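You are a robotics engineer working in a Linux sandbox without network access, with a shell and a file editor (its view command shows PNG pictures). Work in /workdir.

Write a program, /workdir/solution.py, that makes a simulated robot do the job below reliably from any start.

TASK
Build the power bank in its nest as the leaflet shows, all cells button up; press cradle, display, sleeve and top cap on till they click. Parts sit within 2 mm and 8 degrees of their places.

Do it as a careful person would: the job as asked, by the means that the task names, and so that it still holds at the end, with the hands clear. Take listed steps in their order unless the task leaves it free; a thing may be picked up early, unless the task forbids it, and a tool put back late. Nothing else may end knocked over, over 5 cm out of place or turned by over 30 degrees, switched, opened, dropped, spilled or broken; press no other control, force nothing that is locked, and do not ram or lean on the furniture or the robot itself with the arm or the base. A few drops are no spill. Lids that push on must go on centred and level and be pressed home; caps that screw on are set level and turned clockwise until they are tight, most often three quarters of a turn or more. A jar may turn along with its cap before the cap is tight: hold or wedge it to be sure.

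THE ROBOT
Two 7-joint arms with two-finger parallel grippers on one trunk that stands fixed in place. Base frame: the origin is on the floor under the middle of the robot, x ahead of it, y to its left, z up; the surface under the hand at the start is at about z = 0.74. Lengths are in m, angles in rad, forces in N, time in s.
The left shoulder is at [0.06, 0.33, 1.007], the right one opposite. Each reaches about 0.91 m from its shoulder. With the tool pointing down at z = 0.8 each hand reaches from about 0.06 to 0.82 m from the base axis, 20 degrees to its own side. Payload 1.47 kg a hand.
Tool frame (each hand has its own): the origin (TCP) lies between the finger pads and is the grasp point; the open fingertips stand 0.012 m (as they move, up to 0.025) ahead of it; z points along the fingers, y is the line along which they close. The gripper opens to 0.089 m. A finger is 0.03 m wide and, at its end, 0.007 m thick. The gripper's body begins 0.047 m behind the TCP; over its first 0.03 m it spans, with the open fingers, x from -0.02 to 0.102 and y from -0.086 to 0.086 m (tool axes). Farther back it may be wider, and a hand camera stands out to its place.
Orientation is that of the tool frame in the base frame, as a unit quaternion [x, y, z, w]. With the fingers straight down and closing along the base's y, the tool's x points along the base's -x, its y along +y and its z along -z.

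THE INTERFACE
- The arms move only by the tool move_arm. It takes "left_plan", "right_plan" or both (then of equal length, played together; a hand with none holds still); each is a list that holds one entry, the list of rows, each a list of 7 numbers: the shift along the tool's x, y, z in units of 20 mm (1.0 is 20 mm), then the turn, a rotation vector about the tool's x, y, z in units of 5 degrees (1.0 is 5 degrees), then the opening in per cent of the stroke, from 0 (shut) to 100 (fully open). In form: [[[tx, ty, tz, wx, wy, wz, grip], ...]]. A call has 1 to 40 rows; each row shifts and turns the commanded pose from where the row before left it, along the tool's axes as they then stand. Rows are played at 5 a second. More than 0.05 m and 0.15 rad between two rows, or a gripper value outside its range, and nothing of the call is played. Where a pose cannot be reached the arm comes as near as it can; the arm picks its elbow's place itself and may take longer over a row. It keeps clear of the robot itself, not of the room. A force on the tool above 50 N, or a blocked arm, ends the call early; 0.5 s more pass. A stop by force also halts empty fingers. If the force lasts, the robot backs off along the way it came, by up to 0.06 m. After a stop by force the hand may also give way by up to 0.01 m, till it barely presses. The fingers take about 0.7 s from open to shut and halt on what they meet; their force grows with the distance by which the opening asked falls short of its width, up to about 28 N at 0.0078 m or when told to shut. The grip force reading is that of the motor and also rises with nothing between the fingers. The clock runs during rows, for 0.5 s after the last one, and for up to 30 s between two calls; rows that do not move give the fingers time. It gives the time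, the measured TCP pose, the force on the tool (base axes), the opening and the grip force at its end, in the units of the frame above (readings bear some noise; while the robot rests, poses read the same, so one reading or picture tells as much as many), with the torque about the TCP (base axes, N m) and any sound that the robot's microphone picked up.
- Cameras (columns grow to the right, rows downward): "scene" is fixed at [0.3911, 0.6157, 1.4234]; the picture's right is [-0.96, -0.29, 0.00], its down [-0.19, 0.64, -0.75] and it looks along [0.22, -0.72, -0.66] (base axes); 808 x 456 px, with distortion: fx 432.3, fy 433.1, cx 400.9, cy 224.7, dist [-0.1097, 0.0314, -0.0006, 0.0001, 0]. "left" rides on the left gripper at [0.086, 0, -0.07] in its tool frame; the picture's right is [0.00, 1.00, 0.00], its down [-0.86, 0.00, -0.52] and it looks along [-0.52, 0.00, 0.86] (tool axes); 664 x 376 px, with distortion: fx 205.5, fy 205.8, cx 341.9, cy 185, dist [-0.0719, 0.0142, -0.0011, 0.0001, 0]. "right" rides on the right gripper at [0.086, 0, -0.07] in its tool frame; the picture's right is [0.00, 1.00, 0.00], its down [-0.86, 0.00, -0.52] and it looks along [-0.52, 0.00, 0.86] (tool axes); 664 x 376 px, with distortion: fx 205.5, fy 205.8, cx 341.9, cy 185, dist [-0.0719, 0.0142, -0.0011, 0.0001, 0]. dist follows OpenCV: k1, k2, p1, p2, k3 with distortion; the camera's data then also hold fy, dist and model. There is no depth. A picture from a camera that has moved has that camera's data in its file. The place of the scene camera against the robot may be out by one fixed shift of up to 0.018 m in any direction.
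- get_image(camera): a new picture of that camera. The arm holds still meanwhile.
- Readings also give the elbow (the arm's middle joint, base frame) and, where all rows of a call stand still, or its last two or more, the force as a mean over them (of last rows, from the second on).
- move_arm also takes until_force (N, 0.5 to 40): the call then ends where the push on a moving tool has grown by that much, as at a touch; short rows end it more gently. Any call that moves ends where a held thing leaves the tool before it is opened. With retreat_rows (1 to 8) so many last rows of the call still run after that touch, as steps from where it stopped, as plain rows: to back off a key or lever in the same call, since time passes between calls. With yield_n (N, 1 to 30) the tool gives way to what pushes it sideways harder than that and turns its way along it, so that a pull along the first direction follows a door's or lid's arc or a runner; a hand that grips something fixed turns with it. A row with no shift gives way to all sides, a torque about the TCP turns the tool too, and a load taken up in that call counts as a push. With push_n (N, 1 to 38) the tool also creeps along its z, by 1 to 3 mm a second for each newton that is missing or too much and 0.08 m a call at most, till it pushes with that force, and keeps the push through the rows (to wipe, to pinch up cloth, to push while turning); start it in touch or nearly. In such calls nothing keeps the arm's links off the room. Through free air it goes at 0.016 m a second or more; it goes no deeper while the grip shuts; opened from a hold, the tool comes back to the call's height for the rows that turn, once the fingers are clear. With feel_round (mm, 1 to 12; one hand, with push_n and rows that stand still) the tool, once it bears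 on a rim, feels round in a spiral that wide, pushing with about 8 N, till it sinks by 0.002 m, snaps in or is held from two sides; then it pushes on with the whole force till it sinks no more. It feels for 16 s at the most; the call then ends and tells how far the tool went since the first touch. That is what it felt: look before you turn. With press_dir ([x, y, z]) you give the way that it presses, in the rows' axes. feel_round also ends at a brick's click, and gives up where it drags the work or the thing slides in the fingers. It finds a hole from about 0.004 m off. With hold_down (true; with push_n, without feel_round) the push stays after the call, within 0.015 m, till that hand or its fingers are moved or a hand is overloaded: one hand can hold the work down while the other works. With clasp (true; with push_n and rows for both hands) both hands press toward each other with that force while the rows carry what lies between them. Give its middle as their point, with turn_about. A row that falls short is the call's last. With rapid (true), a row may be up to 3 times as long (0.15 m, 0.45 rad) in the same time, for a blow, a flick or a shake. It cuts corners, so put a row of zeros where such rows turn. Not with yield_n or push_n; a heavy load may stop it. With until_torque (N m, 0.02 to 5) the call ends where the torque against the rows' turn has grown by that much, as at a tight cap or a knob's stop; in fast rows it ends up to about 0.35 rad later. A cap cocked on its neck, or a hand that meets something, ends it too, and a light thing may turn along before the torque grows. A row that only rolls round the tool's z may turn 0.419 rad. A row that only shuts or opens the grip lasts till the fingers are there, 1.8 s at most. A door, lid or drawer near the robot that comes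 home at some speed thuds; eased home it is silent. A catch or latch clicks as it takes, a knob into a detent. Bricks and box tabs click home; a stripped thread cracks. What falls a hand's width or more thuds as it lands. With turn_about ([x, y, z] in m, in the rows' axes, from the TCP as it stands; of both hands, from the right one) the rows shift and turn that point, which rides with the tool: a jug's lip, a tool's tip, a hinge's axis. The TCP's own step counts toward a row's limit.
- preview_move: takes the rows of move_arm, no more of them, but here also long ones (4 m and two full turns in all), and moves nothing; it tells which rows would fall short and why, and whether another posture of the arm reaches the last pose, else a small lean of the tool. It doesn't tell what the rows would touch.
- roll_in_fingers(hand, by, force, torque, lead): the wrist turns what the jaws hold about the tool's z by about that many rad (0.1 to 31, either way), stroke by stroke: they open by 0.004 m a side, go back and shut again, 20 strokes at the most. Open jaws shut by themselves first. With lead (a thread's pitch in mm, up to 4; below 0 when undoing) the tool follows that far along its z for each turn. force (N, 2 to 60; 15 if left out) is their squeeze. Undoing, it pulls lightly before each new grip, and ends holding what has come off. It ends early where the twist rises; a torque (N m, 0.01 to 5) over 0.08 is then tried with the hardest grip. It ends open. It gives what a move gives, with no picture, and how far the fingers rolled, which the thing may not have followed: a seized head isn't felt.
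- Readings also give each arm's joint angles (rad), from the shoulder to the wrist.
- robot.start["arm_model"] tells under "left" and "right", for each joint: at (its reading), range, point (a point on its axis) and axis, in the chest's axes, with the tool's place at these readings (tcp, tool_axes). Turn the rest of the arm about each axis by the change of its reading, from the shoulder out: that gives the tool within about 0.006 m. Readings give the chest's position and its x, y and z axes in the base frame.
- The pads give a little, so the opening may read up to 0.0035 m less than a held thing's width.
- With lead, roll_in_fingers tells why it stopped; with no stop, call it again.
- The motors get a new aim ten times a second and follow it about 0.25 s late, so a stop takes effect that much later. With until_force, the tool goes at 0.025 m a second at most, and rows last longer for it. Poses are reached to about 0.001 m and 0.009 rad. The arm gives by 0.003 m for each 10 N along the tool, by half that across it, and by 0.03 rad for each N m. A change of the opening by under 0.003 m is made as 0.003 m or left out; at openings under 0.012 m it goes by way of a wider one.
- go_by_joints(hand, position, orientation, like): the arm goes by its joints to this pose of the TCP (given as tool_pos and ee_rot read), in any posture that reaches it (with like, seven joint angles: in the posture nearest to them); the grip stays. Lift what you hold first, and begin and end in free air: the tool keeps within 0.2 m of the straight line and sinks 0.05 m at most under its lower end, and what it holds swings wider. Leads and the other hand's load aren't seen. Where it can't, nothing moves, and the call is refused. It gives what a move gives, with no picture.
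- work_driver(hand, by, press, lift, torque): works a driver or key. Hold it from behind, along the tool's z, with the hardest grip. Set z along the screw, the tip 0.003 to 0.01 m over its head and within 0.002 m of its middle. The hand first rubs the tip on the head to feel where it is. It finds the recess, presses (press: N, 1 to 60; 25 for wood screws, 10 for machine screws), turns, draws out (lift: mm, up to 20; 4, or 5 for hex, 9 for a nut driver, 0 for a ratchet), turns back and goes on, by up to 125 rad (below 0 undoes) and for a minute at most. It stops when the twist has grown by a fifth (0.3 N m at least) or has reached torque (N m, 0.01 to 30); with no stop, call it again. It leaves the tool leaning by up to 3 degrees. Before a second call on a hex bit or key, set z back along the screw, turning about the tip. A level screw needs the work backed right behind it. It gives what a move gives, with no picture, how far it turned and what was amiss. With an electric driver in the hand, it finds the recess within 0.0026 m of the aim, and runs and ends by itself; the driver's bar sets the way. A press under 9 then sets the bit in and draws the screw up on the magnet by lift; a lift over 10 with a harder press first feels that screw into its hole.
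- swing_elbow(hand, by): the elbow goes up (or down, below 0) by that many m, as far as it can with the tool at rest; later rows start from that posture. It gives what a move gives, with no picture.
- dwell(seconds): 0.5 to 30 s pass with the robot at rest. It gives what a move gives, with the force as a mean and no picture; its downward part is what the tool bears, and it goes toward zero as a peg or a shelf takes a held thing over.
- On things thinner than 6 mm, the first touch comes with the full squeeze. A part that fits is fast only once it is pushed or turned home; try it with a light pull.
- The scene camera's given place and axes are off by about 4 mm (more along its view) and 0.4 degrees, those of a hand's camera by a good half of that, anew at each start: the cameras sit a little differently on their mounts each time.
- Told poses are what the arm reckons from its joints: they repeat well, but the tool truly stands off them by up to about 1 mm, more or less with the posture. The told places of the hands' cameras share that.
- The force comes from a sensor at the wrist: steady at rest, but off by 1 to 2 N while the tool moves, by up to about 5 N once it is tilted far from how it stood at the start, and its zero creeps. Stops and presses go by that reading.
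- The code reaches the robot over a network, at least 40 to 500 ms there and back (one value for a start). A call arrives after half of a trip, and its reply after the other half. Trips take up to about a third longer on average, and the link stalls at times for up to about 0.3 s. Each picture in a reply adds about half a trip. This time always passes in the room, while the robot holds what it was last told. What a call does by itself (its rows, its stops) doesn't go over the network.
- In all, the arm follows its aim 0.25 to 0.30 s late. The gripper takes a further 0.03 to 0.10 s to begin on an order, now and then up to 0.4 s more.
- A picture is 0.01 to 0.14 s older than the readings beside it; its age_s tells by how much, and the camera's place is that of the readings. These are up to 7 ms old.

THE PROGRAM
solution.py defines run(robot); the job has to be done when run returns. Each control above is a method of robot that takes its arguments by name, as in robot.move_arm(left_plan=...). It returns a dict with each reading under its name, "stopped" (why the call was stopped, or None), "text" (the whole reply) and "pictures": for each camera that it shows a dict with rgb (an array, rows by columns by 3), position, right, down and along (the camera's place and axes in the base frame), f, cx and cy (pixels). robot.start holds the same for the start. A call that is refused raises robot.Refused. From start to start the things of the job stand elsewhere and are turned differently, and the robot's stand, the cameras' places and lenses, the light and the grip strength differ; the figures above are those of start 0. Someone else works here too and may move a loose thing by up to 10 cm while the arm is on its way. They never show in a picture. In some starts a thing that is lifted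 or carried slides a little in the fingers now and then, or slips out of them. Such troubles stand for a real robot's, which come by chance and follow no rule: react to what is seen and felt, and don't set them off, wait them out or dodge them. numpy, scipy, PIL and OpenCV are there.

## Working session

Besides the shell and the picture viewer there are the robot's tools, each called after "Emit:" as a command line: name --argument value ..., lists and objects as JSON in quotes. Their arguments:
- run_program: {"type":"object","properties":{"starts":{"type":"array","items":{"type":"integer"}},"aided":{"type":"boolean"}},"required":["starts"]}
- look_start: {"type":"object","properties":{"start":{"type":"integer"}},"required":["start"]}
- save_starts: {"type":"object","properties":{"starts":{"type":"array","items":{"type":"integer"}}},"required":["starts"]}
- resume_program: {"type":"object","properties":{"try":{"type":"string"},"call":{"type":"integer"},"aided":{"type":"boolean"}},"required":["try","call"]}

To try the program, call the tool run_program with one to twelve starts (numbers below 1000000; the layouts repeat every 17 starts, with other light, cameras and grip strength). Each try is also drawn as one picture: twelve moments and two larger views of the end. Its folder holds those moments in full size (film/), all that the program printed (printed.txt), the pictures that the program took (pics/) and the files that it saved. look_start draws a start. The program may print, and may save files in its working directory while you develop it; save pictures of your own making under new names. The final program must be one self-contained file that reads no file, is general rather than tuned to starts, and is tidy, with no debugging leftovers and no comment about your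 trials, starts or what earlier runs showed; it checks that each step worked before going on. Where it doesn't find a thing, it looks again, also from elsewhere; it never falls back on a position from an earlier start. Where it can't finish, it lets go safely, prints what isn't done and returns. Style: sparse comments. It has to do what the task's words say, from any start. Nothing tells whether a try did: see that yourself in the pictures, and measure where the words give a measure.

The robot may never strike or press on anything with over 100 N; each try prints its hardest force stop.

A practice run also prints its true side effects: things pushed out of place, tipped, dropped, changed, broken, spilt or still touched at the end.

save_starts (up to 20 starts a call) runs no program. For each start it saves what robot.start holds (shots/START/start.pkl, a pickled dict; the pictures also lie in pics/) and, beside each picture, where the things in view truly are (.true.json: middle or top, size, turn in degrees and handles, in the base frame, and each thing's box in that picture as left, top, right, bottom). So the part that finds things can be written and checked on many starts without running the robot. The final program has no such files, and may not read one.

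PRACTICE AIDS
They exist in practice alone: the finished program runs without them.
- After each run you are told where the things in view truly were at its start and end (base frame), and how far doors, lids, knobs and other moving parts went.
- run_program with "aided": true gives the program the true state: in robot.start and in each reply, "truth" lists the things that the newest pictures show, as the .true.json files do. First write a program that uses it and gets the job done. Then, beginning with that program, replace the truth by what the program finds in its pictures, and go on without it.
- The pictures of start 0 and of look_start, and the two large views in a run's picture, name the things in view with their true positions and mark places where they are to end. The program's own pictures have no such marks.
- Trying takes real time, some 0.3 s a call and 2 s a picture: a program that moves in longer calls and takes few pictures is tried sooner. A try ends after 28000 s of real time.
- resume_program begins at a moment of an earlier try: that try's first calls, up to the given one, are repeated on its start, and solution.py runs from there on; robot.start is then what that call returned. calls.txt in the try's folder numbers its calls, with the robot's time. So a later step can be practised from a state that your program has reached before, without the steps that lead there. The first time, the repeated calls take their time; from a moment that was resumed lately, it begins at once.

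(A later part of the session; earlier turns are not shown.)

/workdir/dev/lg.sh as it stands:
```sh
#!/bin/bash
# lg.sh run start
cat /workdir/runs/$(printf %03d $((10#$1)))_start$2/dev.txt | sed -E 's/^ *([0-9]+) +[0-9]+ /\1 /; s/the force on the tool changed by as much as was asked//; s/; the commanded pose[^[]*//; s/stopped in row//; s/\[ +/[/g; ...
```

```bash
cd /workdir; sed -n 266,345p src/h_build.py
```

```text
        log('in hand', thing.kind.name, np.array([m.score for m in matches]), (['', 'SWUNG'] + 3 * ['SLID', 'SLIDSWUNG'])[matches.index(best_of(matches))], offsets(inv(pads) @ best_of(matches).T @ inv(thing.T) @ pads))
        thing.T = best_of(matches).T
        arm.held = inv(tool) @ thing.T

    def track(self, step, pictures):
        """Corrects where the step's support stands, with all that is on it."""
        upper = self.stack[[thing.kind for thing in self.stack].index(step.support):]
        T = upper[0].T
        others = [thing for thing in self.bench.things if thing not in upper and norm(thing.middle - T[:3, 3]) < 0.25]
        match = fit(merged(upper, T), T, pictures, (2, 2, 0.2, 0, 0, 1), cover=quads_of(others), rounds=6)
        log('track', step.support.name, round(float(match.score), 2), offsets(inv(T) @ match.T)[[0, 1, 2, 5]], offsets(inv(self.nest.T) @ match.T)[[0, 1, 5]])
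        if match.score < 0.15 or norm((match.T - self.nest.T)[:2, 3]) > 4 * MM:
            raise Trouble(f'the {step.support.name} is not to be seen in the nest')
        correction = shift(*match.T[:2, 3], T[2, 3]) @ spin('z', yaw_of(match.T)) @ inv(T)
        for thing in upper:
            thing.T = correction @ thing.T

    def inspect(self, arm, step, thing):
        """Looks at a part that was let go, if need be from above too; tells whether it is in its place."""
        pictures, top, left = [], shift(z=thing.kind.size[2]), thing.T
        for heights in ((0,), (0, 4, 10, 16, 22)):
            thing.T = self.seat(step)
            if pictures:
                self.hover(arm, arm.aim, thing.top, 0.13)
            pictures.append(arm.look())
            if thing.kind is not CAP:
                self.track(step, pictures)
            seat = self.seat(step)
            starts = [raised(seat, h * MM) for h in heights] + [left] * (len(pictures) > 1)
            match = self.observe(thing, pictures, (1, 1, 1.5, 3, 3, 3), starts)
            thing.T, error = match.T, offsets(inv(seat @ top) @ match.T @ top)
            thing.score = self.bench.novelty(thing, pictures) * (not match.reversed)
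            log('inspect', thing.kind.name, round(float(match.score), 2), error, round(thing.score, 2))
            low = -1.8 < error[2] < (2.3 if thing.kind is BOARD else min(step.seated, 1.8))
            if low and max(norm(error[:2]), norm(error[3:]) / 3) < 1.8 and thing.score > thing.kind.good / 4:
                return True
        self.check_ends(thing, match)
        if thing.score < thing.kind.good / 4:
            raise Trouble(f'the {thing.kind.name} is not to be seen in its place')
        return False

    # ---- handling

    def grip(self, thing, grasp):
        """Shuts the jaws if they have got round the thing; tells whether they hold it."""
        arm, tool = grasp.arm, thing.T @ grasp.hold
        if norm(offsets(inv(tool) @ arm.T)[[0, 2]]) > 2:
            log('NOT REACHED', offsets(inv(tool) @ arm.T)[:3], arm.force)
            return False
        arm.move(jaws=grasp.width - 0.009)
        log('gripped', round(arm.opening / MM, 1), offsets(inv(tool) @ arm.T)[:3], arm.force)
        if abs(arm.opening - grasp.width) > 1.3 * MM + 0.01 * grasp.width:
            return False
        miss = offsets(inv(tool) @ arm.T) * (1, 0, 1, 0, 1, 0)
        arm.take(thing, inv(grasp.hold @ twist(miss * UNITS)))
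        return True

    def pick(self, thing, grasp, pictures):
        """Takes hold of a thing and lifts it a little; tells whether it came free."""
        arm, kind = grasp.arm, thing.kind
        away = backed_off(thing.T @ grasp.hold, grasp.opening, kind, thing.T)
        above = self.clear_of_all(arm, away)
        arm.go(above, above, away)
        last = arm.look()
        match = self.observe(thing, [last], (2, 2, 0.2, 0.5, 0.5, 3))
        log('last look', round(float(match.score), 2), offsets(inv(thing.T) @ match.T))
        unsure = match.reversed or kind.small and not self.bench.lies_flat(kind, thing.T)
        if unsure or norm(apply(match.T, kind.shape.middle) - thing.middle) > 1.2 * MM:
            both = self.recognise(thing, [*pictures, last], flat=False)
            log('BOTH', round(float(both.score), 2), offsets(inv(thing.T) @ both.T))
            if both.score > 0.4 * (thing.score + max(match.score, 0.7 * thing.score)):
                before, thing.T, match = thing.T, levelled(both.T), both
                if not still_suits(grasp, before, thing.T):
                    return False
                arm.go(away := backed_off(thing.T @ grasp.hold, grasp.opening, kind, thing.T))
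        if match.score < 0.45 * thing.score or norm(apply(match.T, kind.shape.middle) - thing.middle) > 3 * MM:
            raise Trouble(f'the {kind.name} has moved')
        tool = thing.T @ grasp.hold
        if arm.move(tool, stride=0.004, until_force=5):
            arm.trim(tool[2, 3])
```

```bash
cd /workdir; cat src/d_vision.py
```

```text
# ---------------------------------------------------------------- matching shapes to pictures

GAMMA = 2.2
FINE = 3  # rendered samples along a pixel's side
VIVID = (2 * np.eye(3) - 1 / 3).astype(np.float32)  # hue counts twice as much as brightness


def blur(image, sigma):
    return cv2.GaussianBlur(image, (0, 0), sigma).reshape(image.shape)


def grow(mask, pixels):
    return cv2.dilate(mask.astype(np.uint8), cv2.getStructuringElement(cv2.MORPH_ELLIPSE, (2 * pixels + 1,) * 2)) > 0


def rasterize(quads, focal, cx, cy, width, height):
    """Index of the nearest quad (or -1) and its inverse depth per pixel; quads are in the camera's frame."""
    normal = np.cross(quads[:, 2] - quads[:, 0], quads[:, 3] - quads[:, 1])
    offset = (normal * quads[:, 0]).sum(1)
    shown = np.flatnonzero((offset < -1e-13) & (quads[:, :, 2].min(1) > 0.01))
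    quads, plane = quads[shown], normal[shown] / offset[shown, None]
    u = quads[..., 0] / quads[..., 2] * focal + cx
    v = quads[..., 1] / quads[..., 2] * focal + cy
    top = np.ceil(v.min(1)).clip(0, height).astype(int)
    count = np.ceil(v.max(1)).clip(0, height).astype(int) - top
    face = np.repeat(np.arange(len(shown)), count)
    row = np.arange(count.sum()) + np.repeat(top - np.cumsum(count) + count, count)
    u0, v0, u1, v1 = u[face], v[face], np.roll(u, 1, 1)[face], np.roll(v, 1, 1)[face]
    cut = (v0 <= row[:, None]) != (v1 <= row[:, None])
    x = u0 + (row[:, None] - v0) * (u1 - u0) / np.where(cut, v1 - v0, 1)
    left = np.ceil(np.where(cut, x, np.inf).min(1).clip(0, width)).astype(int)
    length = (np.ceil(np.where(cut, x, -np.inf).max(1).clip(0, width)).astype(int) - left).clip(0)
    plane = plane[face] * 2.0 ** 30
    slope = (plane[:, 0] / focal).astype(np.int64) << 16
    first = (plane[:, 0] * (left - cx) / focal + plane[:, 1] * (row - cy) / focal + plane[:, 2]).astype(np.int64)
    start = np.cumsum(length) - length
    run = np.arange(length.sum())
    keys = np.repeat((first << 16) + shown[face] + 1 - slope * start, length) + np.repeat(slope, length) * run
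    nearest = np.zeros(width * height, np.int64)
    np.maximum.at(nearest, run + np.repeat(row * width + left - start, length), keys)
    nearest = nearest.reshape(height, width)
    return (nearest & 0xFFFF).astype(np.int32) - 1, nearest.astype(np.float32) * 2.0 ** -46


def hand_quads(tool, opening):
    return apply(tool, Shape(finger_faces(opening) + linkage_faces(opening)).quads)


class Picture:
    """A hand camera's picture; `frame` is the camera's pose and `hand` the gripper's faces in the room."""

    def __init__(self, data, tool, mount, opening):
        self.light = 255 * (np.asarray(data['rgb'], np.float32) / 255) ** GAMMA
        self.focal = np.array([data['f'], data.get('fy', data['f'])])
        self.centre = np.array([data['cx'], data['cy']]) - 0.5
        self.dist = data.get('dist', np.zeros(5))
        self.tool, self.frame, self.opening = tool, tool @ mount, opening
        self.hand = hand_quads(tool, opening)

    def pixels(self, rays):
        depth = np.maximum(rays[..., 2], 1e-6)
        x, y = rays[..., 0] / depth, rays[..., 1] / depth
        k1, k2, p1, p2, k3 = self.dist
        r2 = np.minimum(x * x + y * y, 20)
        gain = 1 + r2 * (k1 + r2 * (k2 + r2 * k3))
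        bent = np.stack([x * gain + 2 * p1 * x * y + p2 * (r2 + 2 * x * x),
                         y * gain + 2 * p2 * x * y + p1 * (r2 + 2 * y * y)], -1)
        return np.where(r2[..., None] < 20, bent * self.focal + self.centre, -9).astype(np.float32)

    def sample(self, rays, image):
        """Colours along these rays of the camera's frame, and which of them lie in the picture."""
        pixels = self.pixels(rays)
        inside = cv2.remap(np.ones(image.shape[:2], np.uint8), pixels, None, cv2.INTER_NEAREST) > 0
        return cv2.remap(image, pixels, None, cv2.INTER_CUBIC, borderMode=cv2.BORDER_REPLICATE), inside


class Window:
    """An undistorted cut-out of a picture around a shape."""

    def __init__(self, picture, shape, T, zoom=1.0, margin=10, cover=None):
        corners = apply(inv(picture.frame) @ T, shape.corners)
        ahead = unit(corners.mean(0))
        across = unit(np.cross([0.12, 1, 0], ahead))
        self.turn = pose(R=np.array([across, np.cross(ahead, across), ahead]).T)
        self.picture = picture
        self.focal = picture.focal[0] * zoom / max(ahead[2], 0.6)
        corners = corners @ self.turn[:3, :3]
        spots = (corners[:, :2] / np.maximum(corners[:, 2:], 0.01)).clip(-1.2, 1.2) * self.focal
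        self.cx, self.cy = margin - spots.min(0)
        self.width, self.height = (np.ptp(spots, axis=0) + 2 * margin + 1).astype(int)
        x, y = np.meshgrid(np.arange(self.width) - self.cx, np.arange(self.height) - self.cy)
        rays = np.dstack([x, y, np.full(x.shape, self.focal)]) @ self.turn[:3, :3].T
        source = picture.light if zoom >= 1 else blur(picture.light, 0.55 * np.sqrt(zoom ** -2 - 1))
        self.image, self.valid = picture.sample(rays, source)
        self.view = inv(picture.frame @ self.turn)
        self.cover = self.draw(picture.hand if cover is None else np.concatenate([picture.hand, cover]), 1)[1]

    def draw(self, quads, fine):
        return rasterize(apply(self.view, quads), self.focal * fine, (self.cx + 0.5) * fine - 0.5,
                         (self.cy + 0.5) * fine - 0.5, self.width * fine, self.height * fine)

    def render(self, shape, T):
        """Shade of each fine sample (the last is the background), its inverse depth, and the pixels in plain view."""
        index, near = self.draw(apply(T, shape.quads), FINE)
        body = near[FINE // 2::FINE, FINE // 2::FINE]
        body = np.where(body > 0, body, cv2.dilate(np.ascontiguousarray(body), np.ones((13, 13))))
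        hidden = self.cover > body * (1 + 1.5 * MM * body)
        return np.r_[shape.group, len(shape.shades)].astype(np.int32)[index], near, self.valid & ~grow(hidden, 2)

    def coverage(self, shade, n):
        cell = (np.arange(self.height * FINE) // FINE)[:, None] * self.width + np.arange(self.width * FINE) // FINE
        share = np.bincount((cell * n + shade).ravel(), minlength=self.width * self.height * n)
        return share.reshape(self.height, self.width, n).astype(np.float32) / FINE ** 2

    def sensitivity(self, shade, near, paint, M):
        """Change of the rendered colours with each of the six motions of the shape at M."""
        size = self.width * self.height
        change = np.zeros((6, 3, size), np.float32)
        for axis, (dy, dx) in enumerate(((0, 1), (1, 0))):
            y, x = np.nonzero(shade[:shade.shape[0] - dy, :shade.shape[1] - dx] != shade[dy:, dx:])
            keep = np.maximum(shade[y, x], shade[y + dy, x + dx]) < len(paint)
            y, x = y[keep], x[keep]
            row, column = y // FINE, x // FINE
            jump = (paint[shade[y, x], row, column] - paint[shade[y + dy, x + dx], row, column]) / FINE
            close = np.maximum(near[y, x], near[y + dy, x + dx])
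            ray = np.c_[(x / FINE - self.cx) / self.focal, (y / FINE - self.cy) / self.focal, np.ones(len(x))]
            pull = (np.eye(3)[axis] - np.outer(ray[:, axis], UP)) * (self.focal * close)[:, None] @ M[:3, :3]
            flow = np.c_[pull, np.cross(apply(inv(M), ray / close[:, None]), pull)]
            for i, c in itertools.product(range(6), range(3)):
                change[i, c] += np.bincount(row * self.width + column, flow[:, i] * jump[:, c], size)
        return np.ascontiguousarray(change.reshape(18, self.height, self.width).transpose(1, 2, 0))

    def compare(self, shape, T, sheen=True):
        """Paints the shape at T in the colours that suit best; tells how well that fits and how to move it."""
        n = len(shape.shades)
        shade, near, clear = self.render(shape, T)
        share = self.coverage(shade, n + 1)
        body = share[..., n] < 0.5
        used = clear & grow(body, 5)
        area = share[clear][:, :n].sum(0)
        if (body & clear).sum() < 10:
            return None
        image = self.image @ VIVID
        present = np.flatnonzero(share[..., :n].any((0, 1)))
        soft = blur(np.ascontiguousarray(share[..., np.r_[present, n]]), 0.6)
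        paint = np.zeros((n + 1, self.height, self.width, 3), np.float32)
        around = (clear & ~grow(body, 2)).astype(np.float32)[..., None] + 1e-4
        paint[n] = blur(image * around, 2.0) / blur(around, 2.0)
        goal = image - soft[..., -1:] * paint[n]
        for k in np.flatnonzero(area[present] > 150) if sheen else ():
            inside = clear & ~grow(share[..., present[k]] < 0.99, 1)
            if inside.sum() > 60:
                gate = inside.astype(np.float32)[..., None]
                paint[present[k]] = blur((image - image[inside].mean(0)) * gate, 4.0) / (blur(gate, 4.0) + 0.02)
                goal -= soft[..., k:k + 1] * paint[present[k]]
        gate = used.astype(np.float32)[..., None]
        balance = 0.85 * blur(gate, 0.6) / (blur(gate, 2.5) + 1e-4)
        gain = ((blur(self.image.mean(2), 1.5)[used, None].clip(0) + 1.5) / 255) ** (1 / GAMMA - 1) / GAMMA

        def edges(layers):
            layers = layers * gate
            return (blur(layers, 0.6) - balance * blur(layers, 2.5))[used] * gain

        basis, goal = edges(soft[..., :-1]), edges(goal)
        weight, misfit = np.ones((len(goal), 1), np.float32), np.zeros(used.shape, np.float32)
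        for _ in range(2):
            gram = basis.T @ (basis * weight) + 0.002 * np.eye(len(present))
            tints = np.linalg.solve(gram, basis.T @ (goal * weight) + 0.002 * image[body & clear].mean(0))
            residual = goal - basis @ tints.astype(np.float32)
            misfit[used] = (residual ** 2).sum(1)
            local = blur(misfit, 2.0)[used]
            weight = (1 / (1 + local / (6 * np.median(local) + 18)))[:, None].astype(np.float32)
        paint[present] += tints[:, None, None].astype(np.float32)
        change = edges(blur(self.sensitivity(shade, near, paint, self.view @ T), 0.6)).reshape(-1, 6, 3)
        gram = basis.T @ (basis * weight) + 0.002 * np.eye(len(present))
        hessian, gradient = np.zeros((6, 6)), np.zeros(6)
        for c in range(3):
            part = change[..., c] - basis @ np.linalg.solve(gram, basis.T @ (change[..., c] * weight))
            hessian += part.T @ (part * weight)
            gradient += (part * weight).T @ residual[:, c]
        variance = 100 * ((weight * residual ** 2).sum() / weight.sum() + 1)
        colours = np.zeros((n, 3))
        colours[present] = 255 * ((tints @ inv(VIVID)).clip(0) / 255) ** (1 / GAMMA)
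        plain = (edges(image - image[used].mean(0)) ** 2).sum(1)
        rim = (clear & body & grow(~body, 1))[used]
        inner = (clear & ~grow(~body, 1)).astype(np.float32)[..., None] + 1e-4
        step = np.linalg.norm((blur(image * inner, 1.2) / blur(inner, 1.2) - paint[n])[used] * gain, axis=1)
        return dict(outline=step[rim], colours=colours, area=area, hessian=hessian / variance, gradient=gradient / variance,
                    left=np.sqrt(misfit[used] + 4).sum(), whole=np.sqrt(plain + 4).sum())


class Match:
    """A shape's pose in some pictures, with the share of their edges that it explains."""

    def __init__(self, shape, T, results):
        self.shape, self.T, self.results = shape, T, results
        self.score = 1 - sum(r['left'] for r in results) / sum(r['whole'] for r in results) if results else 0.0
        self.contrast = np.percentile(np.concatenate([[0]] + [r['outline'] for r in results]), 20)
        # Only a cell's button end is grey, and only the display's face has digits.
        self.reversed = (self.greyness('ring') < 0.72 or self.greyness('foot') > 0.75
                         or np.mean(self.colour('digit') - self.colour('screen')) < 2.5)
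        self.score -= 0.08 * self.reversed

    def colour(self, shade):
        picked = np.array([name == shade for name in self.shape.shades])
        area = sum(r['area'][picked].sum() for r in self.results)
        total = sum((r['area'][picked] @ r['colours'][picked] for r in self.results), np.zeros(3))
        return total / (area if area > 60 else np.nan)

    def greyness(self, shade):
        return self.colour(shade).min() / (self.colour(shade).max() + 1)


def best_of(matches):
    return max(matches, key=lambda match: match.score)


def fit(shape, T, pictures, leeway, zooms=(0.5, 1.0), cover=None, rounds=8, pivot=None):
    """Moves the shape from T until it matches the pictures. The leeway is in mm and degrees along the pivot's axes,
    or else along the room's axes at the shape's middle."""
    M = inv(pose(apply(T, shape.middle)) if pivot is None else pivot) @ T
    lever = np.block([[M[:3, :3], np.cross(M[:3, 3], M[:3, :3].T).T], [np.zeros((3, 3)), M[:3, :3]]])
    lever /= (np.maximum(leeway, 1e-3) * UNITS)[:, None]
    stiffness, start, results = lever.T @ lever, T, []
    reach = norm(shape.high - shape.low) / 2
    for zoom in zooms:
        windows = [Window(picture, shape, T, zoom, cover=cover) for picture in pictures]
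        before = np.zeros(6)
        for _ in range(rounds):
            results = [r for r in (window.compare(shape, T, zoom >= 1) for window in windows) if r]
            if not results:
                break
            away = inv(start) @ T
            hessian = sum(r['hessian'] for r in results) + stiffness
            step = np.linalg.solve(hessian, sum(r['gradient'] for r in results)
                                   - stiffness @ np.r_[away[:3, 3], rotvec(away)])
            same_way = step @ hessian @ before > 0.5 * np.sqrt((step @ hessian @ step) * (before @ hessian @ before))
            T, before = T @ twist(step * (1.8 if same_way else 1.0)), step
            if norm(step[:3]) + reach * norm(step[3:]) < 0.04 * MM / zoom ** 3:
                break
    return Match(shape, T, results)
```

```bash
cd /workdir; cat src/c_parts.py
```

```text
# ---------------------------------------------------------------- the parts, in mm

PITCH = 20.4
SITES = [((i - 1.5) * PITCH, (j - 0.5) * PITCH) for i in range(4) for j in range(2)]
CORNERS = list(itertools.product((-1, 1), repeat=2))


def base_faces():
    faces = prism(oblong(0, 0, 43.8, 23.5), 3.5, 9.8, 'base')
    for x in (-PITCH, PITCH):
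        faces += prism(circle(x, 0, 1.5, 8), 9.8, 12.5, 'pin', facets=1)
    return faces


def nest_faces():
    faces = prism(oblong(0, 0, 61.6, 41.7), 0, 3.5, 'nest') + base_faces()
    for i, j in CORNERS:
        faces += block(i * 44.2, i * 49.9, j * 9.8, j * 29.6, 3.5, 8.3, 'stop')
        faces += block(i * 30.3, i * 44.2, j * 23.9, j * 29.6, 3.5, 8.3, 'stop')
    return faces


def rack_faces():
    tube = grille(14.8, 14.8, [(0, 0, 10, 10)], 0, 20.1, 'rack', 'well')
    return [face for i in range(4) for j in range(2) for face in moved(tube, (i - 1.5) * 41.5, (j - 0.5) * 45.5)]


def plate_faces():
    faces = prism(oblong(0, 0, 39.5, 19.2), 0, 1.55, 'plate')
    for x, y in SITES:
        faces += prism(circle(x, y, 4.37), 1.55, 3.5, 'pad', facets=1)
    for x in (-PITCH, PITCH):
        faces += lid(circle(x, 0, 1.7, 10), 1.57, 'eye')
    return faces


def cradle_faces():
    return grille(41.45, 21.1, [(x, y, 9.56, 9.56) for x, y in SITES], 0, 28, 'cradle', 'pocket')


def cell_faces():
    side, end = circle(0, 0, 9, 20), circle(0, 0, 8.4, 20)
    return (lid(end[::-1], 0, 'foot') + band(end, 0, side, 0.5, 'wrap') + band(side, 0.5, side, 63.7, 'wrap')
            + band(side, 63.7, end, 64.2, 'shoulder') + lid(end, 64.2, 'shoulder')
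            + lid(circle(0, 0, 7.1, 20), 64.22, 'ring') + prism(circle(0, 0, 3.6, 12), 64.2, 65.3, 'pole', facets=1))


def spacer_faces():
    faces = grille(41.3, 20.9, [(x, y, 9.7, 9.7) for x, y in SITES], 0, 8, 'rib', 'bay', 'spacer')
    faces += grille(41.3, 20.9, [(0, y, 39.8, 5.7) for y in (-PITCH / 2, PITCH / 2)], 8, 10.4, 'spacer', 'spacer')
    for i, j in CORNERS:
        faces += block(i * 39.3, i * 41.3, j * 12, j * 20.9, 10.4, 19.7, 'spacer')
        faces += block(i * 32.5, i * 39.3, j * 18.75, j * 20.9, 10.4, 19.7, 'spacer')
        faces += block(i * 33.5, i * 39.3, j * 16.1, j * 18.75, 10.4, 16.7, 'ledge')
    return faces


def bar_faces():
    return prism(oblong(0, 0, 39, 4.95), 0, 1.15, 'bar') + prism(oblong(0, 0, 6.9, 1.1), 1.15, 7.6, 'bar')


def board_faces():
    faces = prism(oblong(0, 0, 38.7, 18.35), 0, 1.6, 'border') + lid(oblong(0, 0, 38.2, 17.85), 1.62, 'board')
    for y in (-8, 8):
        faces += prism(oblong(-26, y, 7.05, 3.35), 1.6, 11.8, 'port') + lid(oblong(-26, y, 6.55, 2.85), 11.82, 'mouth')
    for x, half_x, half_y in ((6, 12.35, 7.3), (28.9, 4.87, 4.87)):
        faces += grille(half_x + 1.15, half_y + 1.15, [(0, 0, half_x, half_y)], 1.6, 4.1, 'socket', 'socket', x=x)
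    return faces


def display_faces():
    faces = prism(oblong(0, 0, 12, 6.9), 0, 9.5, 'screen', 'case')
    for i, j in CORNERS:
        faces += band(circle(i * 3.5, j * 2, 2.75, 10), 9.52, circle(i * 3.5, j * 2, 1.4, 10), 9.52, 'digit')
    return faces


def button_faces():
    return prism(circle(0, 0, 4.25), 0, 10.1, 'button', facets=1)


def sleeve_faces():
    return grille(43.65, 23.2, [(0, 0, 42.15, 21.7)], 0, 82, 'rim', 'lining', 'sleeve')


def cap_faces():
    holes = [(-26.2, -7.85, 6.5, 2.8), (-26.2, 7.85, 6.5, 2.8), (6.2, 0, 9.9, 4.75), (29.2, 0, 3.6, 3.6)]
    outline, hole = oblong(0, 0, 43.55, 23.3), circle(29.2, 0, 3.6)
    faces = grille(43.55, 23.3, holes, 11.3, 12.95, 'cap', 'window') + walls(outline, 4, 11.3, 'cap')
    faces += band(circle(29.2, 0, 5.4), 12.95, hole, 12.95, 'cap') + walls(hole[::-1], 11.3, 12.95, 'window')
    faces += grille(41.95, 21.7, [(0, 0, 40.75, 20.5)], 0, 11.3, 'lip', 'lip')
    faces += band(oblong(0, 0, 41.95, 21.7), 4, outline, 4, 'lip') + lid(oblong(-26.2, 0, 6.5, 2.2), 12.97, 'print')
    for i, hole in enumerate(holes):
        faces += lid(oblong(*hole), 11.3, f'view{i}')
    return faces


def finger_faces(opening):
    tip, y = tip_ahead(opening) / MM - 0.9, opening / 2 / MM
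    layers = ((bevelled(tip - 37.7, tip - 0.3, 14.7, 1.7), 0, 1.5), (bevelled(tip - 38, tip, 16.1, 1.7), 1.5, 6.9),
              (bevelled(tip - 48, tip - 7.8, 7.8, 3), 6.9, 14))
    return [(np.roll(corners, -1, 1), shade) for side in (-1, 1) for outline, y0, y1 in layers
            for corners, shade in prism(outline, *sorted((side * (y + y0), side * (y + y1))), 'finger')]


def linkage_faces(opening):
    tip, y = tip_ahead(opening) / MM, opening / 2 / MM
    link = [(y + 4, tip - 38), (y + 1, tip - 46), (13, -76), (50, -76), (y + 42, tip - 64), (y + 17, tip - 38)]
    return block(-22, 22, -48, 48, -90, -47, 'body') + [
        (np.roll(corners, 1, 1), shade) for side in (-1, 1)
        for corners, shade in prism([(side * a, b) for a, b in link[::side]], -15, 15.5, 'link')]


def leaflet_faces():
    return [(apply(spin('y', 28), corners), shade) for corners, shade in block(0, 2, -225, 225, 0, 300, 'page')]


UPRIGHT, FLIPPED = [np.eye(4)], [spin('x', 180)]
ON_SIDE, ON_END = [spin('x', 90), spin('x', -90)], [spin('y', 90), spin('y', -90)]
HALF_TURNS = [spin(axis, 180) for axis in 'xyz']
TUMBLES = (UPRIGHT, ON_SIDE, FLIPPED, ON_END)


class Kind:
    """A sort of thing. `tone` covers `share` of it from above, its outline is sharpest `level` mm up, `period` is
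    the turn that leaves it looking the same, `good` the score that tells it from others and `contrast` the least
    step in colour round its outline."""

    def __init__(self, name, faces, tone='', share=1, level=0, period=180, good=1, contrast=1, rests=(UPRIGHT,), count=1):
        self.name, self.shape, self.tone, self.share, self.level = name, Shape(faces), tone, share, level * MM
        self.period, self.good, self.contrast, self.rests, self.count = period, good, contrast, rests, count
        self.size = self.shape.high - self.shape.low
        self.small = self.size.max() < 0.03

    def turned(self, T, turn):
        return T @ pose(self.shape.middle) @ turn @ pose(-self.shape.middle)

    def unrolled(self, T):
        """A round thing's pose with its y axis level."""
        return T if self.period else T @ spin('z', np.degrees(np.arctan2(T[2, 1], T[2, 0])))


BASE, LEAFLET = Kind('base', base_faces()), Kind('leaflet', leaflet_faces())
NEST = Kind('nest', nest_faces(), 'grey', 0.9, 3.5, 180, 0.6)
RACK = Kind('rack', rack_faces(), 'pink', 0.4, 20, 180, 0.6)
PLATE = Kind('contact plate', plate_faces(), 'pale', 0.7, 7, 180, 0.55, 25)
CRADLE = Kind('cradle', cradle_faces(), 'black', 0.75, 28, 180, 0.5, 5, (UPRIGHT, ON_SIDE[:1], ON_END[:1]))
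CELL = Kind('cell', cell_faces(), 'teal', 0.9, 9, 0, 0.36, 9, count=8)
SPACER = Kind('spacer', spacer_faces(), 'pale', 0.5, 10, 180, 0.6, 20, TUMBLES)
BAR = Kind('contact bar', bar_faces(), 'warm', 0.8, 7, 180, 0.55, 30, count=2)
BOARD = Kind('charging board', board_faces(), 'blue', 0.7, 7, 360, 0.4, 25)
DISPLAY = Kind('display', display_faces(), 'grey', 0.8, 10, 180, 0.35, 24, TUMBLES)
BUTTON = Kind('button', button_faces(), 'red', 0.6, 8, 0, 0.5, 35, (UPRIGHT, ON_SIDE[:1]))
SLEEVE = Kind('sleeve', sleeve_faces(), 'grey', 0.9, 82, 180, 0.5, 7, (ON_SIDE[:1], UPRIGHT, ON_END[:1]))
CAP = Kind('top cap', cap_faces(), 'dark', 0.8, 13, 360, 0.45, 20, TUMBLES[:3])
STANDS = {kind: Kind('stand', prism(oblong(0, 0, *kind.size[:2] / MM * 0.35), -STAND / MM, 0, 'stand'))
          for kind in (PLATE, BAR, BOARD)}
LOOK_ALIKES = {CELL: FLIPPED, SPACER: FLIPPED, BOARD: [spin('z', 180)], DISPLAY: FLIPPED + ON_SIDE, CAP: HALF_TURNS,
               BUTTON: [spin('z', yaw) @ spin('y', 90) for yaw in range(0, 180, 45)], SLEEVE: [spin('y', 90)]}
KINDS = (NEST, RACK, CELL, BOARD, BAR, BUTTON, SPACER, PLATE, CRADLE, SLEEVE, CAP, DISPLAY)
```

```bash
cd /workdir; cat dev/obs.py; cat dev/resight.py; cat dev/lib.py | head -60; cat dev/st.py; cat dev/hdr.py; grep -n "def prism" -A14 src/b_mesh.py; grep -n "def tones" -A25 src/f_find.py
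```

```text
import sys; sys.path.insert(0,'/workdir/dev')
from lib import *
KN={k.name:k for k in (*KINDS,BASE)}
def observations(n,s=None):
    """[(record, picture)] of a logged run"""
    d=rundir(n,s); S={x[0]:x for x in shots(n,s)}; out=[]
    bias=dict(zip(('left','right'),(a['bias'] for a in pickle.load(open(glob.glob(d+'/state*.pkl')[0],'rb'))['arms'])))
    with open(d+'/obs.pkl','rb') as f:
        while True:
            try: o=pickle.load(f)
            except EOFError: break
            if o['call'] in S and o['who']!='calibrate':
                x=S[o['call']]; o['hand']=x[1]; o['shot']=(*x[:3],pose(bias[x[1]])@x[3],x[4]); out.append(o)
    return out
def pic(o): return rawpic(o['shot'],o['mounts'][o['hand']])
def cover(o): return quads_of([Thing(KN[n],T) for n,T in o['others'] if norm(T[:3,3]-o['T'][:3,3])<0.16])
import sys; sys.path.insert(0,'/workdir/dev')
from fall import *
def one(a):
    n,s=a; out=[]; seen=set(); R=rawobs(rundir(n,s))
    for o in R:
        if o['kind'] not in sys.argv[2:] or o['who'] not in ('sight','recognise') or o['call'] in seen: continue
        c=o['call']; seen.add(c); st=max(x for x in states(n,s) if x<c); B=state(n,s,st); k=KN[o['kind']]
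        t=min(B.loose(k),key=lambda t:norm(t.T-o['T0'])); flat=B.bench.lies_flat(k,t.T); pk=[x for x in R if x['who']=='pick' and c<x['call']<c+4]
        if flat and not os.environ.get('FLAT') or not pk: continue
        P=[pic(n,s,x) for x in allshots(n,s) if st<x[0]<=c][-2:]; L=[pic(n,s,x) for x in allshots(n,s) if x[0]==pk[0]['call']]
        tr=[x for p in P+L for x in p.truth if NM.get(x['name']) is k and norm(x['centre']-t.middle)<.012]
        if not tr: continue
        m=B.recognise(t,P,flat); t.T=B.bench.settled(k,m.T) if flat else levelled(m.T); m2=B.recognise(t,P+L,False)
        f=lambda T:'%2.0f %s'%(tilt_of(T),((Thing(k,T).middle-tr[0]['centre'])/MM).round(1))
        out.append('%d/%d:%d %s true %s | old %s | %.2f %s | %.2f %s'%(n,s,c,k.name[:4],tr[0]['tilt'],f(pk[-1]['T']),m.score,f(m.T),m2.score,f(m2.T)))
    return out
import multiprocessing as mp
S=[(int(d.split('/')[-1][:3]),int(d.split('start')[-1])) for n in map(int,sys.argv[1].split(',')) for d in sorted(glob.glob('/workdir/runs/%03d_*'%n))]
with mp.Pool(2) as p:
    for r in p.map(one,S,1):
        for x in r: print(re.sub(' +',' ',x))
import glob, json, sys, time, pickle, os
os.environ.setdefault('OPENBLAS_NUM_THREADS', '1')
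for _f in sorted(glob.glob('/workdir/src/*.py')): exec(compile(open(_f).read(), _f, 'exec'))
def log(*a, quiet=False):
    if not quiet or os.environ.get('V'): print(*a)
np.set_printoptions(precision=3, suppress=True, linewidth=220)
cv2.setNumThreads(1)
from rec import read
def told(p):
    U, _, Vt = np.linalg.svd(np.array([p['right'], p['down'], p['along']]).T)
    return pose(p['position'], U @ Vt)
def rundir(n, s=None): return glob.glob('/workdir/runs/%03d_%s' % (n, '*' if s is None else 'start%d' % s))[0]
def shots(n, s=None):
    """[(call, hand, data, tool pose, reply)] of a logged run"""
    d = rundir(n, s); L = read(d); fs = [f for f in sorted(glob.glob(d + '/pics/*.png'), key=lambda f: int(os.path.basename(f).split('_')[0]))]
    k = sum(1 for x in L if x[1] == 'get_image'); fs = fs[len(fs) - k:]
    out = []; last = L[0][3]
    for c, name, kw, r in L:
        if 'left_tool_pos' in r: last = r
        if name == 'get_image':
            h = kw['camera']; p = dict(r['pictures'][h]); p['file'] = fs[len(out)]; p['rgb'] = cv2.imread(p['file'])[:, :, ::-1]
            out.append((c, h, p, pose(last[h + '_tool_pos'], Rotation.from_quat(last[h + '_ee_rot']).as_matrix()) if h != 'scene' else None, last))
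    return out
def six(T): return np.r_[T[:3, 3] * 1e3, np.degrees(rotvec(T))].round(2)
def overlay(pic, shape, T, size=390, gamma=0.7, margin=6, lines=True):
    w = Window(pic, shape, T, 1.0, margin); z = size / max(w.width, w.height)
    w = Window(pic, shape, T, z, int(margin * z))
    im = (255 * (w.image.clip(0, 255) / 255) ** (gamma / GAMMA)).astype(np.uint8)
    idx, _ = rasterize(apply(w.view @ T, shape.quads), w.focal, w.cx - .5, w.cy - .5, w.width, w.height)
    g = np.r_[shape.group, -1][idx]; e = np.zeros(g.shape, bool); e[:, :-1] |= g[:, 1:] != g[:, :-1]; e[:-1] |= g[1:] != g[:-1]
    if lines: im[e] = 0.4 * im[e] + 0.6 * np.array([255, 0, 255])
    out = np.zeros((size, size, 3), np.uint8); im = im[:size, :size]; out[:im.shape[0], :im.shape[1]] = im
    return out
def sheet(ims, f='/tmp/a.png', cols=4):
    ims = list(ims)
    while len(ims) % cols: ims.append(ims[0] * 0)
    cv2.imwrite(f, np.vstack([np.hstack(ims[i:i + cols]) for i in range(0, len(ims), cols)])[:, :, ::-1])
def tune(fn, obs, names, iters=6, leeway=(3, 3, 3, 3, 3, 3), fixed={}):
    """fit the dimensions of fn jointly with one pose per picture"""
    import inspect
    P = {k: v.default for k, v in inspect.signature(fn).parameters.items()}; P.update(fixed)
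    obs = [[p, T, T] for p, T in obs]
    for it in range(iters):
        sh = Shape(fn(**P)); n = len(sh.shades)
        alts = [[Shape(fn(**{**P, k: P[k] + s * 0.2})) for s in (-1, 1)] for k in names]
        H = np.eye(len(names)) * 3.0; g = np.zeros(len(names)); sc = []
        for o in obs:
            m = fit(sh, o[1], [o[0]], leeway, zooms=(0.5, 1.0) if it == 0 else (1.0,)); o[1] = T = m.T; sc.append(m.score)
            w = Window(o[0], sh, T); r = w.compare(sh, T, False)
            share = w.coverage(w.render(sh, T)[0], n + 2); body = share[..., :n].sum(2) > .5
            around = (w.valid & ~grow(body, 2)).astype(np.float32)[..., None] + 1e-4
            ground = blur(w.image * around, 2.) / blur(around, 2.); used = w.valid & grow(body, 5); gate = used[..., None].astype(np.float32)
            gain = ((blur(w.image.mean(2), 1.5)[used, None].clip(0) + 1.5) / 255) ** (1 / GAMMA - 1) / GAMMA
            def res(s, T):
                a = blur(w.coverage(w.render(s, T)[0], n + 2), .6); d = (w.image - a[..., :n] @ (255 * (r['colours'] / 255) ** GAMMA) - a[..., n:n + 1] * ground) * gate
                return ((blur(d, .6) - .85 * blur(d, 2.5))[used] * gain).ravel()
            r0 = res(sh, T); wt = 1 / (1 + r0 ** 2 / (9 * np.median(r0 ** 2) + 30))
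            J = [(res(b, T) - res(a, T)) / 0.4 for a, b in alts]
            for i in range(6):
                d = np.eye(6)[i] * (0.2e-3 if i < 3 else np.radians(.4))
import sys; sys.path.insert(0,'/workdir/dev')
from slips import *
class A:
    def __init__(s,h): s.hand=h; s.side=1 if h=='left' else -1; s.chain=Chain(pickle.load(open('/workdir/shots/0/start.pkl','rb')),h); s.load=None
arms=[A('left'),A('right')]
def state(n,s,i):
    d=pickle.load(open(rundir(n,s)+'/state%d.pkl'%i,'rb')); b=Bench.__new__(Bench); b.failed=[]; vars(b).update(d['bench']); b.leaflet=Thing(LEAFLET,b.leaflet)
    def thing(x):
        t=Thing(KN[x['kind']],x['T']); vars(t).update(dict(x,kind=t.kind)); return t
    b.things,b.decoys=[thing(x) for x in b.things],[thing(x) for x in b.decoys]
    b.at_first=[thing(x) for x in getattr(b,'at_first',[])]
    b.stands=[Thing(STANDS[KN[x[0]]],x[1]) for x in b.stands if isinstance(x,tuple)]
    B=Builder.__new__(Builder); B.arms,B.bench,B.stack,B.parked=arms,b,[b.things[k] for k in d['stack']],set(); B.nest,=b.all(NEST); B.handled=None
    for a,x in zip(arms,d['arms']): vars(a).update({k:v for k,v in x.items() if k!='chain'})
    return B
def desc(t): return '%s %s yaw %.0f tilt %.0f'%(t.kind.name,(t.middle/MM).round(1),yaw_of(t.T),tilt_of(t.T))
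@functools.cache
def allshots(n,s):
    d=rundir(n,s); L=read(d); fs=sorted(glob.glob(d+'/pics/*.png'),key=lambda f:int(os.path.basename(f).split('_')[0]))
    k=sum(1 for x in L if x[1]=='get_image'); fs=fs[len(fs)-k:]; out=[]; last=L[0][3]
    for c,name,kw,r in L:
        if name!='get_image': last=r
        else:
            h=kw['camera']; p=dict(r['pictures'][h],file=fs[len(out)]); out.append((c,h,p,toolof(last,h),dict(last,truth=r.get('truth',[]))))
    return out
@functools.cache
def mounts(n,s):
    M={}
    for l in open(rundir(n,s)+'/quiet.txt'):
        if 'calibrate' in l: M[l.split()[3]]=twist(np.array(l[l.index('[')+1:l.index(']')].split(),float)*UNITS)@CAMERA
    return M
def load(n,s,x):
    x[2]['rgb']=cv2.imread(x[2]['file'])[:,:,::-1]; p=rawpic(x,mounts(n,s)[x[1]]); del x[2]['rgb']; p.call,p.truth,p.file=x[0],x[4]['truth'],x[2]['file']; return p
def picat(n,s,c): return load(n,s,next(x for x in allshots(n,s) if x[0]==c))
def surveys(n,s):
    """lists of the calls of the first-round surveys"""
    c=[x[0] for x in allshots(n,s) if any(norm((x[3][0,3]-a,abs(x[3][1,3])-b))<.012 for a,b,_ in OUTLOOKS[0]) and x[3][2,3]>.91]
    return [c[i:i+8] for i in range(0,len(c)-7,8)]
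def truthof(ps):
    out=[]
    for p in ps:
        out+=[t for t in p.truth if not any(u['name']==t['name'] and norm(np.subtract(u['centre'],t['centre']))<.008 for u in out)]
    return out


import sys, os, pickle, time, traceback
np.set_printoptions(precision=2, suppress=True, linewidth=250)
cv2.setNumThreads(1)
DEV = {}
class Rec:
    def __init__(s, robot):
        s._r = robot; s.start = robot.start; s.Refused = robot.Refused; s.n = 0; s.t = 0
        s.f = open('log.pkl', 'wb'); s._log('start', {}, robot.start)
    def _log(s, name, kw, r):
        d = {k: v for k, v in r.items() if k != 'pictures'}; s.t = r.get('t', s.t)
        d['pictures'] = {c: {k: v for k, v in p.items() if k != 'rgb'} for c, p in r.get('pictures', {}).items()}
        pickle.dump((s.n, name, kw, d), s.f); s.f.flush()
        for l in r.get('text', '').split('\n'):
            if 'heard' in l and name != 'start': log('   >>>', l)
    def __getattr__(s, name):
        def f(**kw):
            try: r = getattr(s._r, name)(**kw)
            except s.Refused as e: log('   >>> REFUSED', name, e); raise
            s.n += 1; s._log(name, kw, r); return r
        return f
def log(*a, quiet=False):
    with open('quiet.txt' if quiet else 'dev.txt', 'a') as f: print('%4d %5.0f' % (DEV['r'].n, DEV['r'].t), *a, file=f)
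    if a[0] == 'TROUBLE':
        DEV['troubles'] = DEV.get('troubles', 0) + 1
        if DEV['troubles'] >= DEV.get('max', 99): raise RuntimeError('enough')
def _save(b):
    ts = b.bench.things; d = lambda t: dict(vars(t), kind=t.kind.name)
    if not os.path.exists('first.pkl'): pickle.dump([dict(vars(p), light=np.round(255 * (p.light / 255) ** (1 / GAMMA)).astype(np.uint8)) for p in b.bench.first_pictures], open('first.pkl', 'wb'))
    pickle.dump(dict(call=DEV['r'].n, bench={k: v.T if k == 'leaflet' else [] if k == 'first_pictures' else [d(t) for t in v] if k in ('things', 'decoys', 'at_first') else [(next(q.name for q in STANDS if STANDS[q] is t.kind), t.T) for t in v] if k == 'stands' else v for k, v in vars(b.bench).items()}, stack=[ts.index(t) for t in b.stack],
        arms=[dict(bias=a.bias, mount=a.mount, aim=a.aim, jaws=a.jaws, chain=vars(a.chain)) for a in b.arms], parked=[a in b.parked for a in b.arms]), open('state%d.pkl' % DEV['r'].n, 'wb'))
    log('== STEP', len(b.stack) - 1, STEPS[len(b.stack) - 1].kind.name, 'cpu', round(time.process_time()))
log.save = _save
log.trace = lambda: log(traceback.format_exc())
def restore(b, f):
    s = pickle.load(open(f, 'rb')); K = {k.name: k for k in (*KINDS, BASE)}
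    def thing(d):
        t = Thing(K[d['kind']], d['T']); vars(t).update(dict(d, kind=t.kind)); return t
    b.bench = Bench.__new__(Bench); b.bench.failed = []; vars(b.bench).update(s['bench']); b.bench.leaflet = Thing(LEAFLET, b.bench.leaflet)
    b.bench.things, b.bench.decoys = [thing(d) for d in b.bench.things], [thing(d) for d in b.bench.decoys]
    b.bench.stands = [Thing(STANDS[K[x[0]]], x[1]) for x in b.bench.stands if isinstance(x, tuple)]
    folder = os.path.dirname(f); b.bench.first_pictures = []
    first = min((int(x[5:-4]), x) for x in os.listdir(folder) if x.startswith('state'))[1]
    b.bench.at_first = [thing(d) for d in s['bench'].get('at_first') or pickle.load(open(folder + '/' + first, 'rb'))['bench']['things']]
    for d in pickle.load(open(folder + '/first.pkl', 'rb')):
        p = Picture.__new__(Picture); vars(p).update(dict(d, light=255 * (d['light'].astype(np.float32) / 255) ** GAMMA)); b.bench.first_pictures.append(p)
    b.stack = [b.bench.things[i] for i in s['stack']]; b.nest, = b.bench.all(NEST)
    for a, d, p in zip(b.arms, s['arms'], s['parked']):
        a.rebase(d['bias']); a.mount, a.aim, a.jaws = d['mount'], d['aim'], d['jaws']; vars(a.chain).update(d['chain'])
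        if p: b.parked.add(a)
    DEV['r'].n = s['call']
_observe, _init, _run = Builder.observe, Builder.__init__, run
def observe(self, thing, pictures, *a, **k):
    m = _observe(self, thing, pictures, *a, **k); fr = sys._getframe(1)
    while fr.f_code.co_name.startswith('<'): fr = fr.f_back
    with open('obs.pkl', 'ab') as f: pickle.dump(dict(call=DEV['r'].n, kind=thing.kind.name, T0=thing.T, T=m.T, score=m.score, who=fr.f_code.co_name, mounts={a.hand: a.mount for a in self.arms}, others=[(t.kind.name, t.T) for t in self.bench.things if t is not thing]), f)
    return m
def init(self, robot):
    _init(self, robot)
    files = ['/workdir/runs/%s/state%s.pkl' % tuple(s.split(':')) for s in STATE]
    if STATE: restore(self, min(files, key=lambda f: sum(norm(a.T - d['aim']) for a, d in zip(self.arms, pickle.load(open(f, 'rb'))['arms']))))
Builder.observe, Builder.__init__ = observe, init
def run(robot):
    if 'arm_model' not in robot.start: robot.start['arm_model'] = pickle.load(open('/workdir/shots/0/start.pkl', 'rb'))['arm_model']
    DEV['r'] = Rec.__new__(Rec); DEV['r'].__init__(robot)
    _run(DEV['r'])
    log('END cpu', round(time.process_time()))
43:def prism(outline, z0, z1, shade, side=None, facets=4):
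44-    return (lid(outline, z1, shade) + walls(outline, z0, z1, side or shade, facets)
45-            + lid(outline[::-1], z0, (side or shade) + ':under'))
46-
47-
48-def block(x0, x1, y0, y1, z0, z1, shade, side=None):
49-    return prism(oblong((x0 + x1) / 2, (y0 + y1) / 2, abs(x1 - x0) / 2, abs(y1 - y0) / 2), z0, z1, shade, side)
50-
51-
52-def pierced(half_x, half_y, holes, z, shade):
53-    """A level face with oblong holes (x, y, half_x, half_y)."""
54-    cuts = sorted({-half_x, half_x, *(round(h[0] + s * h[2], 3) for h in holes for s in (-1, 1))})
55-    faces = []
56-    for x0, x1 in zip(cuts, cuts[1:]):
57-        ends = sorted([-half_y, half_y] + [h[1] + s * h[3] for h in holes for s in (-1, 1)
14:def tones(colours):
15-    """How much each pixel looks like the named materials; the colours are balanced on the green mat."""
16-    total = colours.clip(0).sum(-1) + 0.03
17-    r, g, b = np.moveaxis((colours.clip(0) + 0.01) / total[..., None], -1, 0)
18-    glow, grey = np.log(total), ramp(np.maximum(np.maximum(r, g), b), 0.48, 0.41)
19-    return dict(mat=ramp(g, 0.45, 0.5), teal=ramp((b - r) / g, 0.34, 0.42) * ramp(g - b, 0.05, 0.12),
20-                red=ramp(r - g, 0.2, 0.4) * ramp(b, 0.27, 0.22), warm=ramp(r - b, 0.08, 0.2) * ramp(g - b, 0.02, 0.07),
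21-                pink=ramp(r - g, 0.08, 0.16) * ramp(b - g, -0.02, 0.02), blue=ramp(b, 0.42, 0.5), grey=grey,
22-                pale=grey * ramp(glow, 0.6, 1.2), dark=grey * ramp(glow, 0.6, 0.1),
23-                black=ramp(g, 0.5, 0.44) * ramp(glow, -0.8, -1.4), dim=ramp(glow, -0.4, -0.8), glow=glow, green=4 * g)
24-
25-
26-class Thing:
27-    def __init__(self, kind, T):
28-        self.kind, self.T, self.lost, self.stuck, self.score = kind, T, False, 0, 0.0
29-
30-    @property
31-    def middle(self):
32-        return apply(self.T, self.kind.shape.middle)
33-
34-    @property
35-    def top(self):
36-        return np.r_[self.middle[:2], apply(self.T, self.kind.shape.corners)[:, 2].max()]
37-
38-    def turn_over(self):
39-        self.T = self.kind.turned(self.T, spin('y', 180))
```

```bash
cd /workdir; W=150 dev/lg.sh 42 93 | grep -n -i "button" | head -5; W=150 dev/lg.sh 42 93 | awk '/sight button/{f=1} f' | head -70
```

```text
181:335 == STEP 15 button cpu 57
183:340 sight button 0.65 [0.67 -0.59 0. 0. -0. 0.] [646.36 -101.96 751.37] 0.0 1
186:344 TROUBLE the button was missed
187:379 HUNT button True 0.64 [645.87 -102.54 751.34] 180 [646.69 -101.94 750.6] 9.7
188:379 == STEP 15 button cpu 76
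340 sight button 0.65 [0.67 -0.59 0. 0. -0. 0.] [646.36 -101.96 751.37] 0.0 1
342 last look 0.56 [-0.1 -0.24 0. -0. 0. 0.]
343 NOT REACHED [0.26 0.34 -2.07] [-0.4 -1. 1.1]
344 TROUBLE the button was missed
379 HUNT button True 0.64 [645.87 -102.54 751.34] 180 [646.69 -101.94 750.6] 9.7
379 == STEP 15 button cpu 76
379 grasp right direct 5.8 [-0. -12. 30.31] 10 9
384 sight button 0.67 [2.55 0.82 0.22 6.13 -12.97 -1.49] [647.15 -100.6 750.9] 23.5 2
384 == STEP 15 button cpu 83
384 grasp right direct 7.8 [8. 0. 30.31] 24 9
389 sight button 0.66 [0.03 -0.29 1.3 -1.83 0.84 0.01] [647.16 -101.08 752.11] 22.3 2
391 last look 0.53 [0.12 -0.05 -0.05 -0.02 0.01 0.]
391 BOTH 0.63 [0.06 -0.28 0.24 -1.85 1.16 0.02]
396 gripped 9.3 [-0.1 -0.2 -0.45] [-0.1 0. 0.1]
401 in hand button [0.23 0.51 -0.54 -0.51 0.61 0.59 0.58 0.56] SLID [0.02 0.03 6.37 0. 0. -0.]
401 track charging board 0.4 [-0.64 0.29 0.04 0.18] [0.45 0.78 0.38]
403 in hand button [0.26 0.31 0.3 0.29 0.36 0.32 0.33 0.31] SLID [0.04 0.02 7.79 -0.07 0.01 0.]
404 lower [0.27 -0.1 -4.33] [-0.4 -0.3 -0.1]
406 track charging board 0.53 [0.26 -0. 0.01 0.18] [0.71 0.78 0.56]
406 inspect button 0.52 [0.02 -0.58 -0.11 0.01 -0.07 0.] 0.4
406 == STEP 16 sleeve cpu 90
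406 grasp left direct 12.7 [24. 22.86 41.] 0 82
406 grasp right direct 3.5 [-12. 0. 85.05] 0 47
413 sight sleeve 0.59 [-1.07 -2. -0.02 -0.33 0.33 0.16] [504.72 -145.57 767.75] 89.7 2
415 last look 0.45 [-1.21 0.19 -1.08 0.02 -0.13 -0.39]
415 BOTH 0.51 [1.08 2.02 -0.18 0.43 -0.56 0.43]
419 gripped 81.5 [-0.41 0.48 -0.39] [-0.1 0.7 1.6]
424 in hand sleeve [0.53 0.51 0.51 0.48 0.48 0.46 0.35 0.32] [-1.12 -0.24 0.03 -0.27 0.12 0.15]
427 offered 0.73 [1.39 0.2 1.34 0.71 -0.05 0.11] [0.3 0.5 0.]
429 offered 0.66 [-0.12 -0.36 -0.41 -0.13 0.21 -0.2] [-0.1 0.6 0.3]
431 gripped 46.7 [0.2 0.29 -0.49] [0.5 1.1 0.1]
431 taken True [0.5 1.1 0.1]
433 received 0.58 [-0.57 0.05 -0.26 0.02 0.14 0.1]
439 in hand sleeve [0.52 0.5 0.51 0.49 0.47 0.45 0.45 0.42] [-0.15 -0.17 -0.11 -0.2 -0.33 -0.03]
439 track spacer 0.51 [-0.18 0.04 -0. -0.2] [0.61 0.95 0.66]
441 in hand sleeve [0.57 0.54 0.53 0.51 0.5 0.48 0.44 0.45] [0.11 0. -0.03 -0.05 0.2 0.05]
442 lower [-0.58 0.23 26.45] [-0.9 -0.4 0.4]
443 FEEL [-0.38 -0.37 0.85] [-0.4 -0.3 0.7] ): it sank and bears again, or is held fro
444 push [621.1 -47. 3.65] 0.4 [-1.5 -0.8 5.1] 0 
445 push [621. -47. 3.55] 0.4 [-0.6 0.2 9.3] 0 
446 push [621.1 -47.2 3.35] 0.5 [-1.5 -0.4 14.6] 0 
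447 push [621.2 -47.3 3.45] 0.5 [-1.8 -0.8 18.] 0 
448 push [620.9 -47.6 2.95] 0.8 [-0.9 -0.9 21.9] 0 
455 push [621.1 -35.3 5.19] 0.2 [-2.5 -1.5 6.1] 0 
456 push [621. -35.3 5.19] 0.1 [-0.3 0.3 8.2] 0 
457 push [621.1 -35.4 5.09] 0.1 [-1.8 -1.2 13.3] 0 
458 push [621. -35.4 4.99] 0.1 [-0.6 -0.4 17.5] 0 
459 push [621.1 -35.2 4.79] 0.2 [-2.1 -1.4 23.1] 0 
460 >>> heard: snap
460 push [620.8 -35.6 4.09] 0.3 [-0.8 -0.2 25.8] 1 
463 == STEP 17 top cap cpu 112
463 grasp right direct 1.7 [-0. 0. 29.05] 0 47
468 sight top cap 0.53 [0.01 -0.12 0.35 -0.51 0.4 -0.27] [497.9 -8.58 753.15] 0.7 2
470 last look 0.48 [0.8 0.65 -0.06 -0.05 0.31 0.06]
472 gripped 46.7 [0.24 -0.21 -0.18] [-0.5 -0.4 0.5]
477 in hand top cap [0.51 0.48 0.49 0.47 0.47 0.44 0.43 0.41] [-0.24 0.01 0.09 0.17 0.54 0.04]
477 track spacer 0.45 [0.08 -0.21 -0.01 -0.79] [0.69 0.75 -0.13]
479 lower [0.02 0.41 2.27] [-0.2 -0.7 0.6]
481 inspect top cap 0.52 [0.13 -0.01 1.38 -0.45 0.17 0.3] 0.46
483 TOUCH [-0.18 0.59 1.64] [-0.3 -0.6 0.5]
484 push [620.7 -35.2 4.44] 0.2 [-0.2 0.4 4.6] 0 
485 push [620.7 -35.3 4.34] 0.2 [-0.8 -0.4 9.3] 0 
486 push [620.6 -35.4 4.14] 0.4 [0.4 -0.1 13.7] 0 
487 push [620.5 -35.5 4.04] 0.5 [0.3 -0.3 17.2] 0 
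488 push [620.6 -35.3 3.84] 0.5 [-0.1 -0.9 21.6] 0 
489 push [620.9 -35.3 3.64] 0.2 [-0.4 -0.4 26.4] 0 
490 >>> heard: snap
490 push [620.5 -35.1 2.94] 0.6 [-0.4 -0.2 29.8] 1 
494 END cpu 115
```

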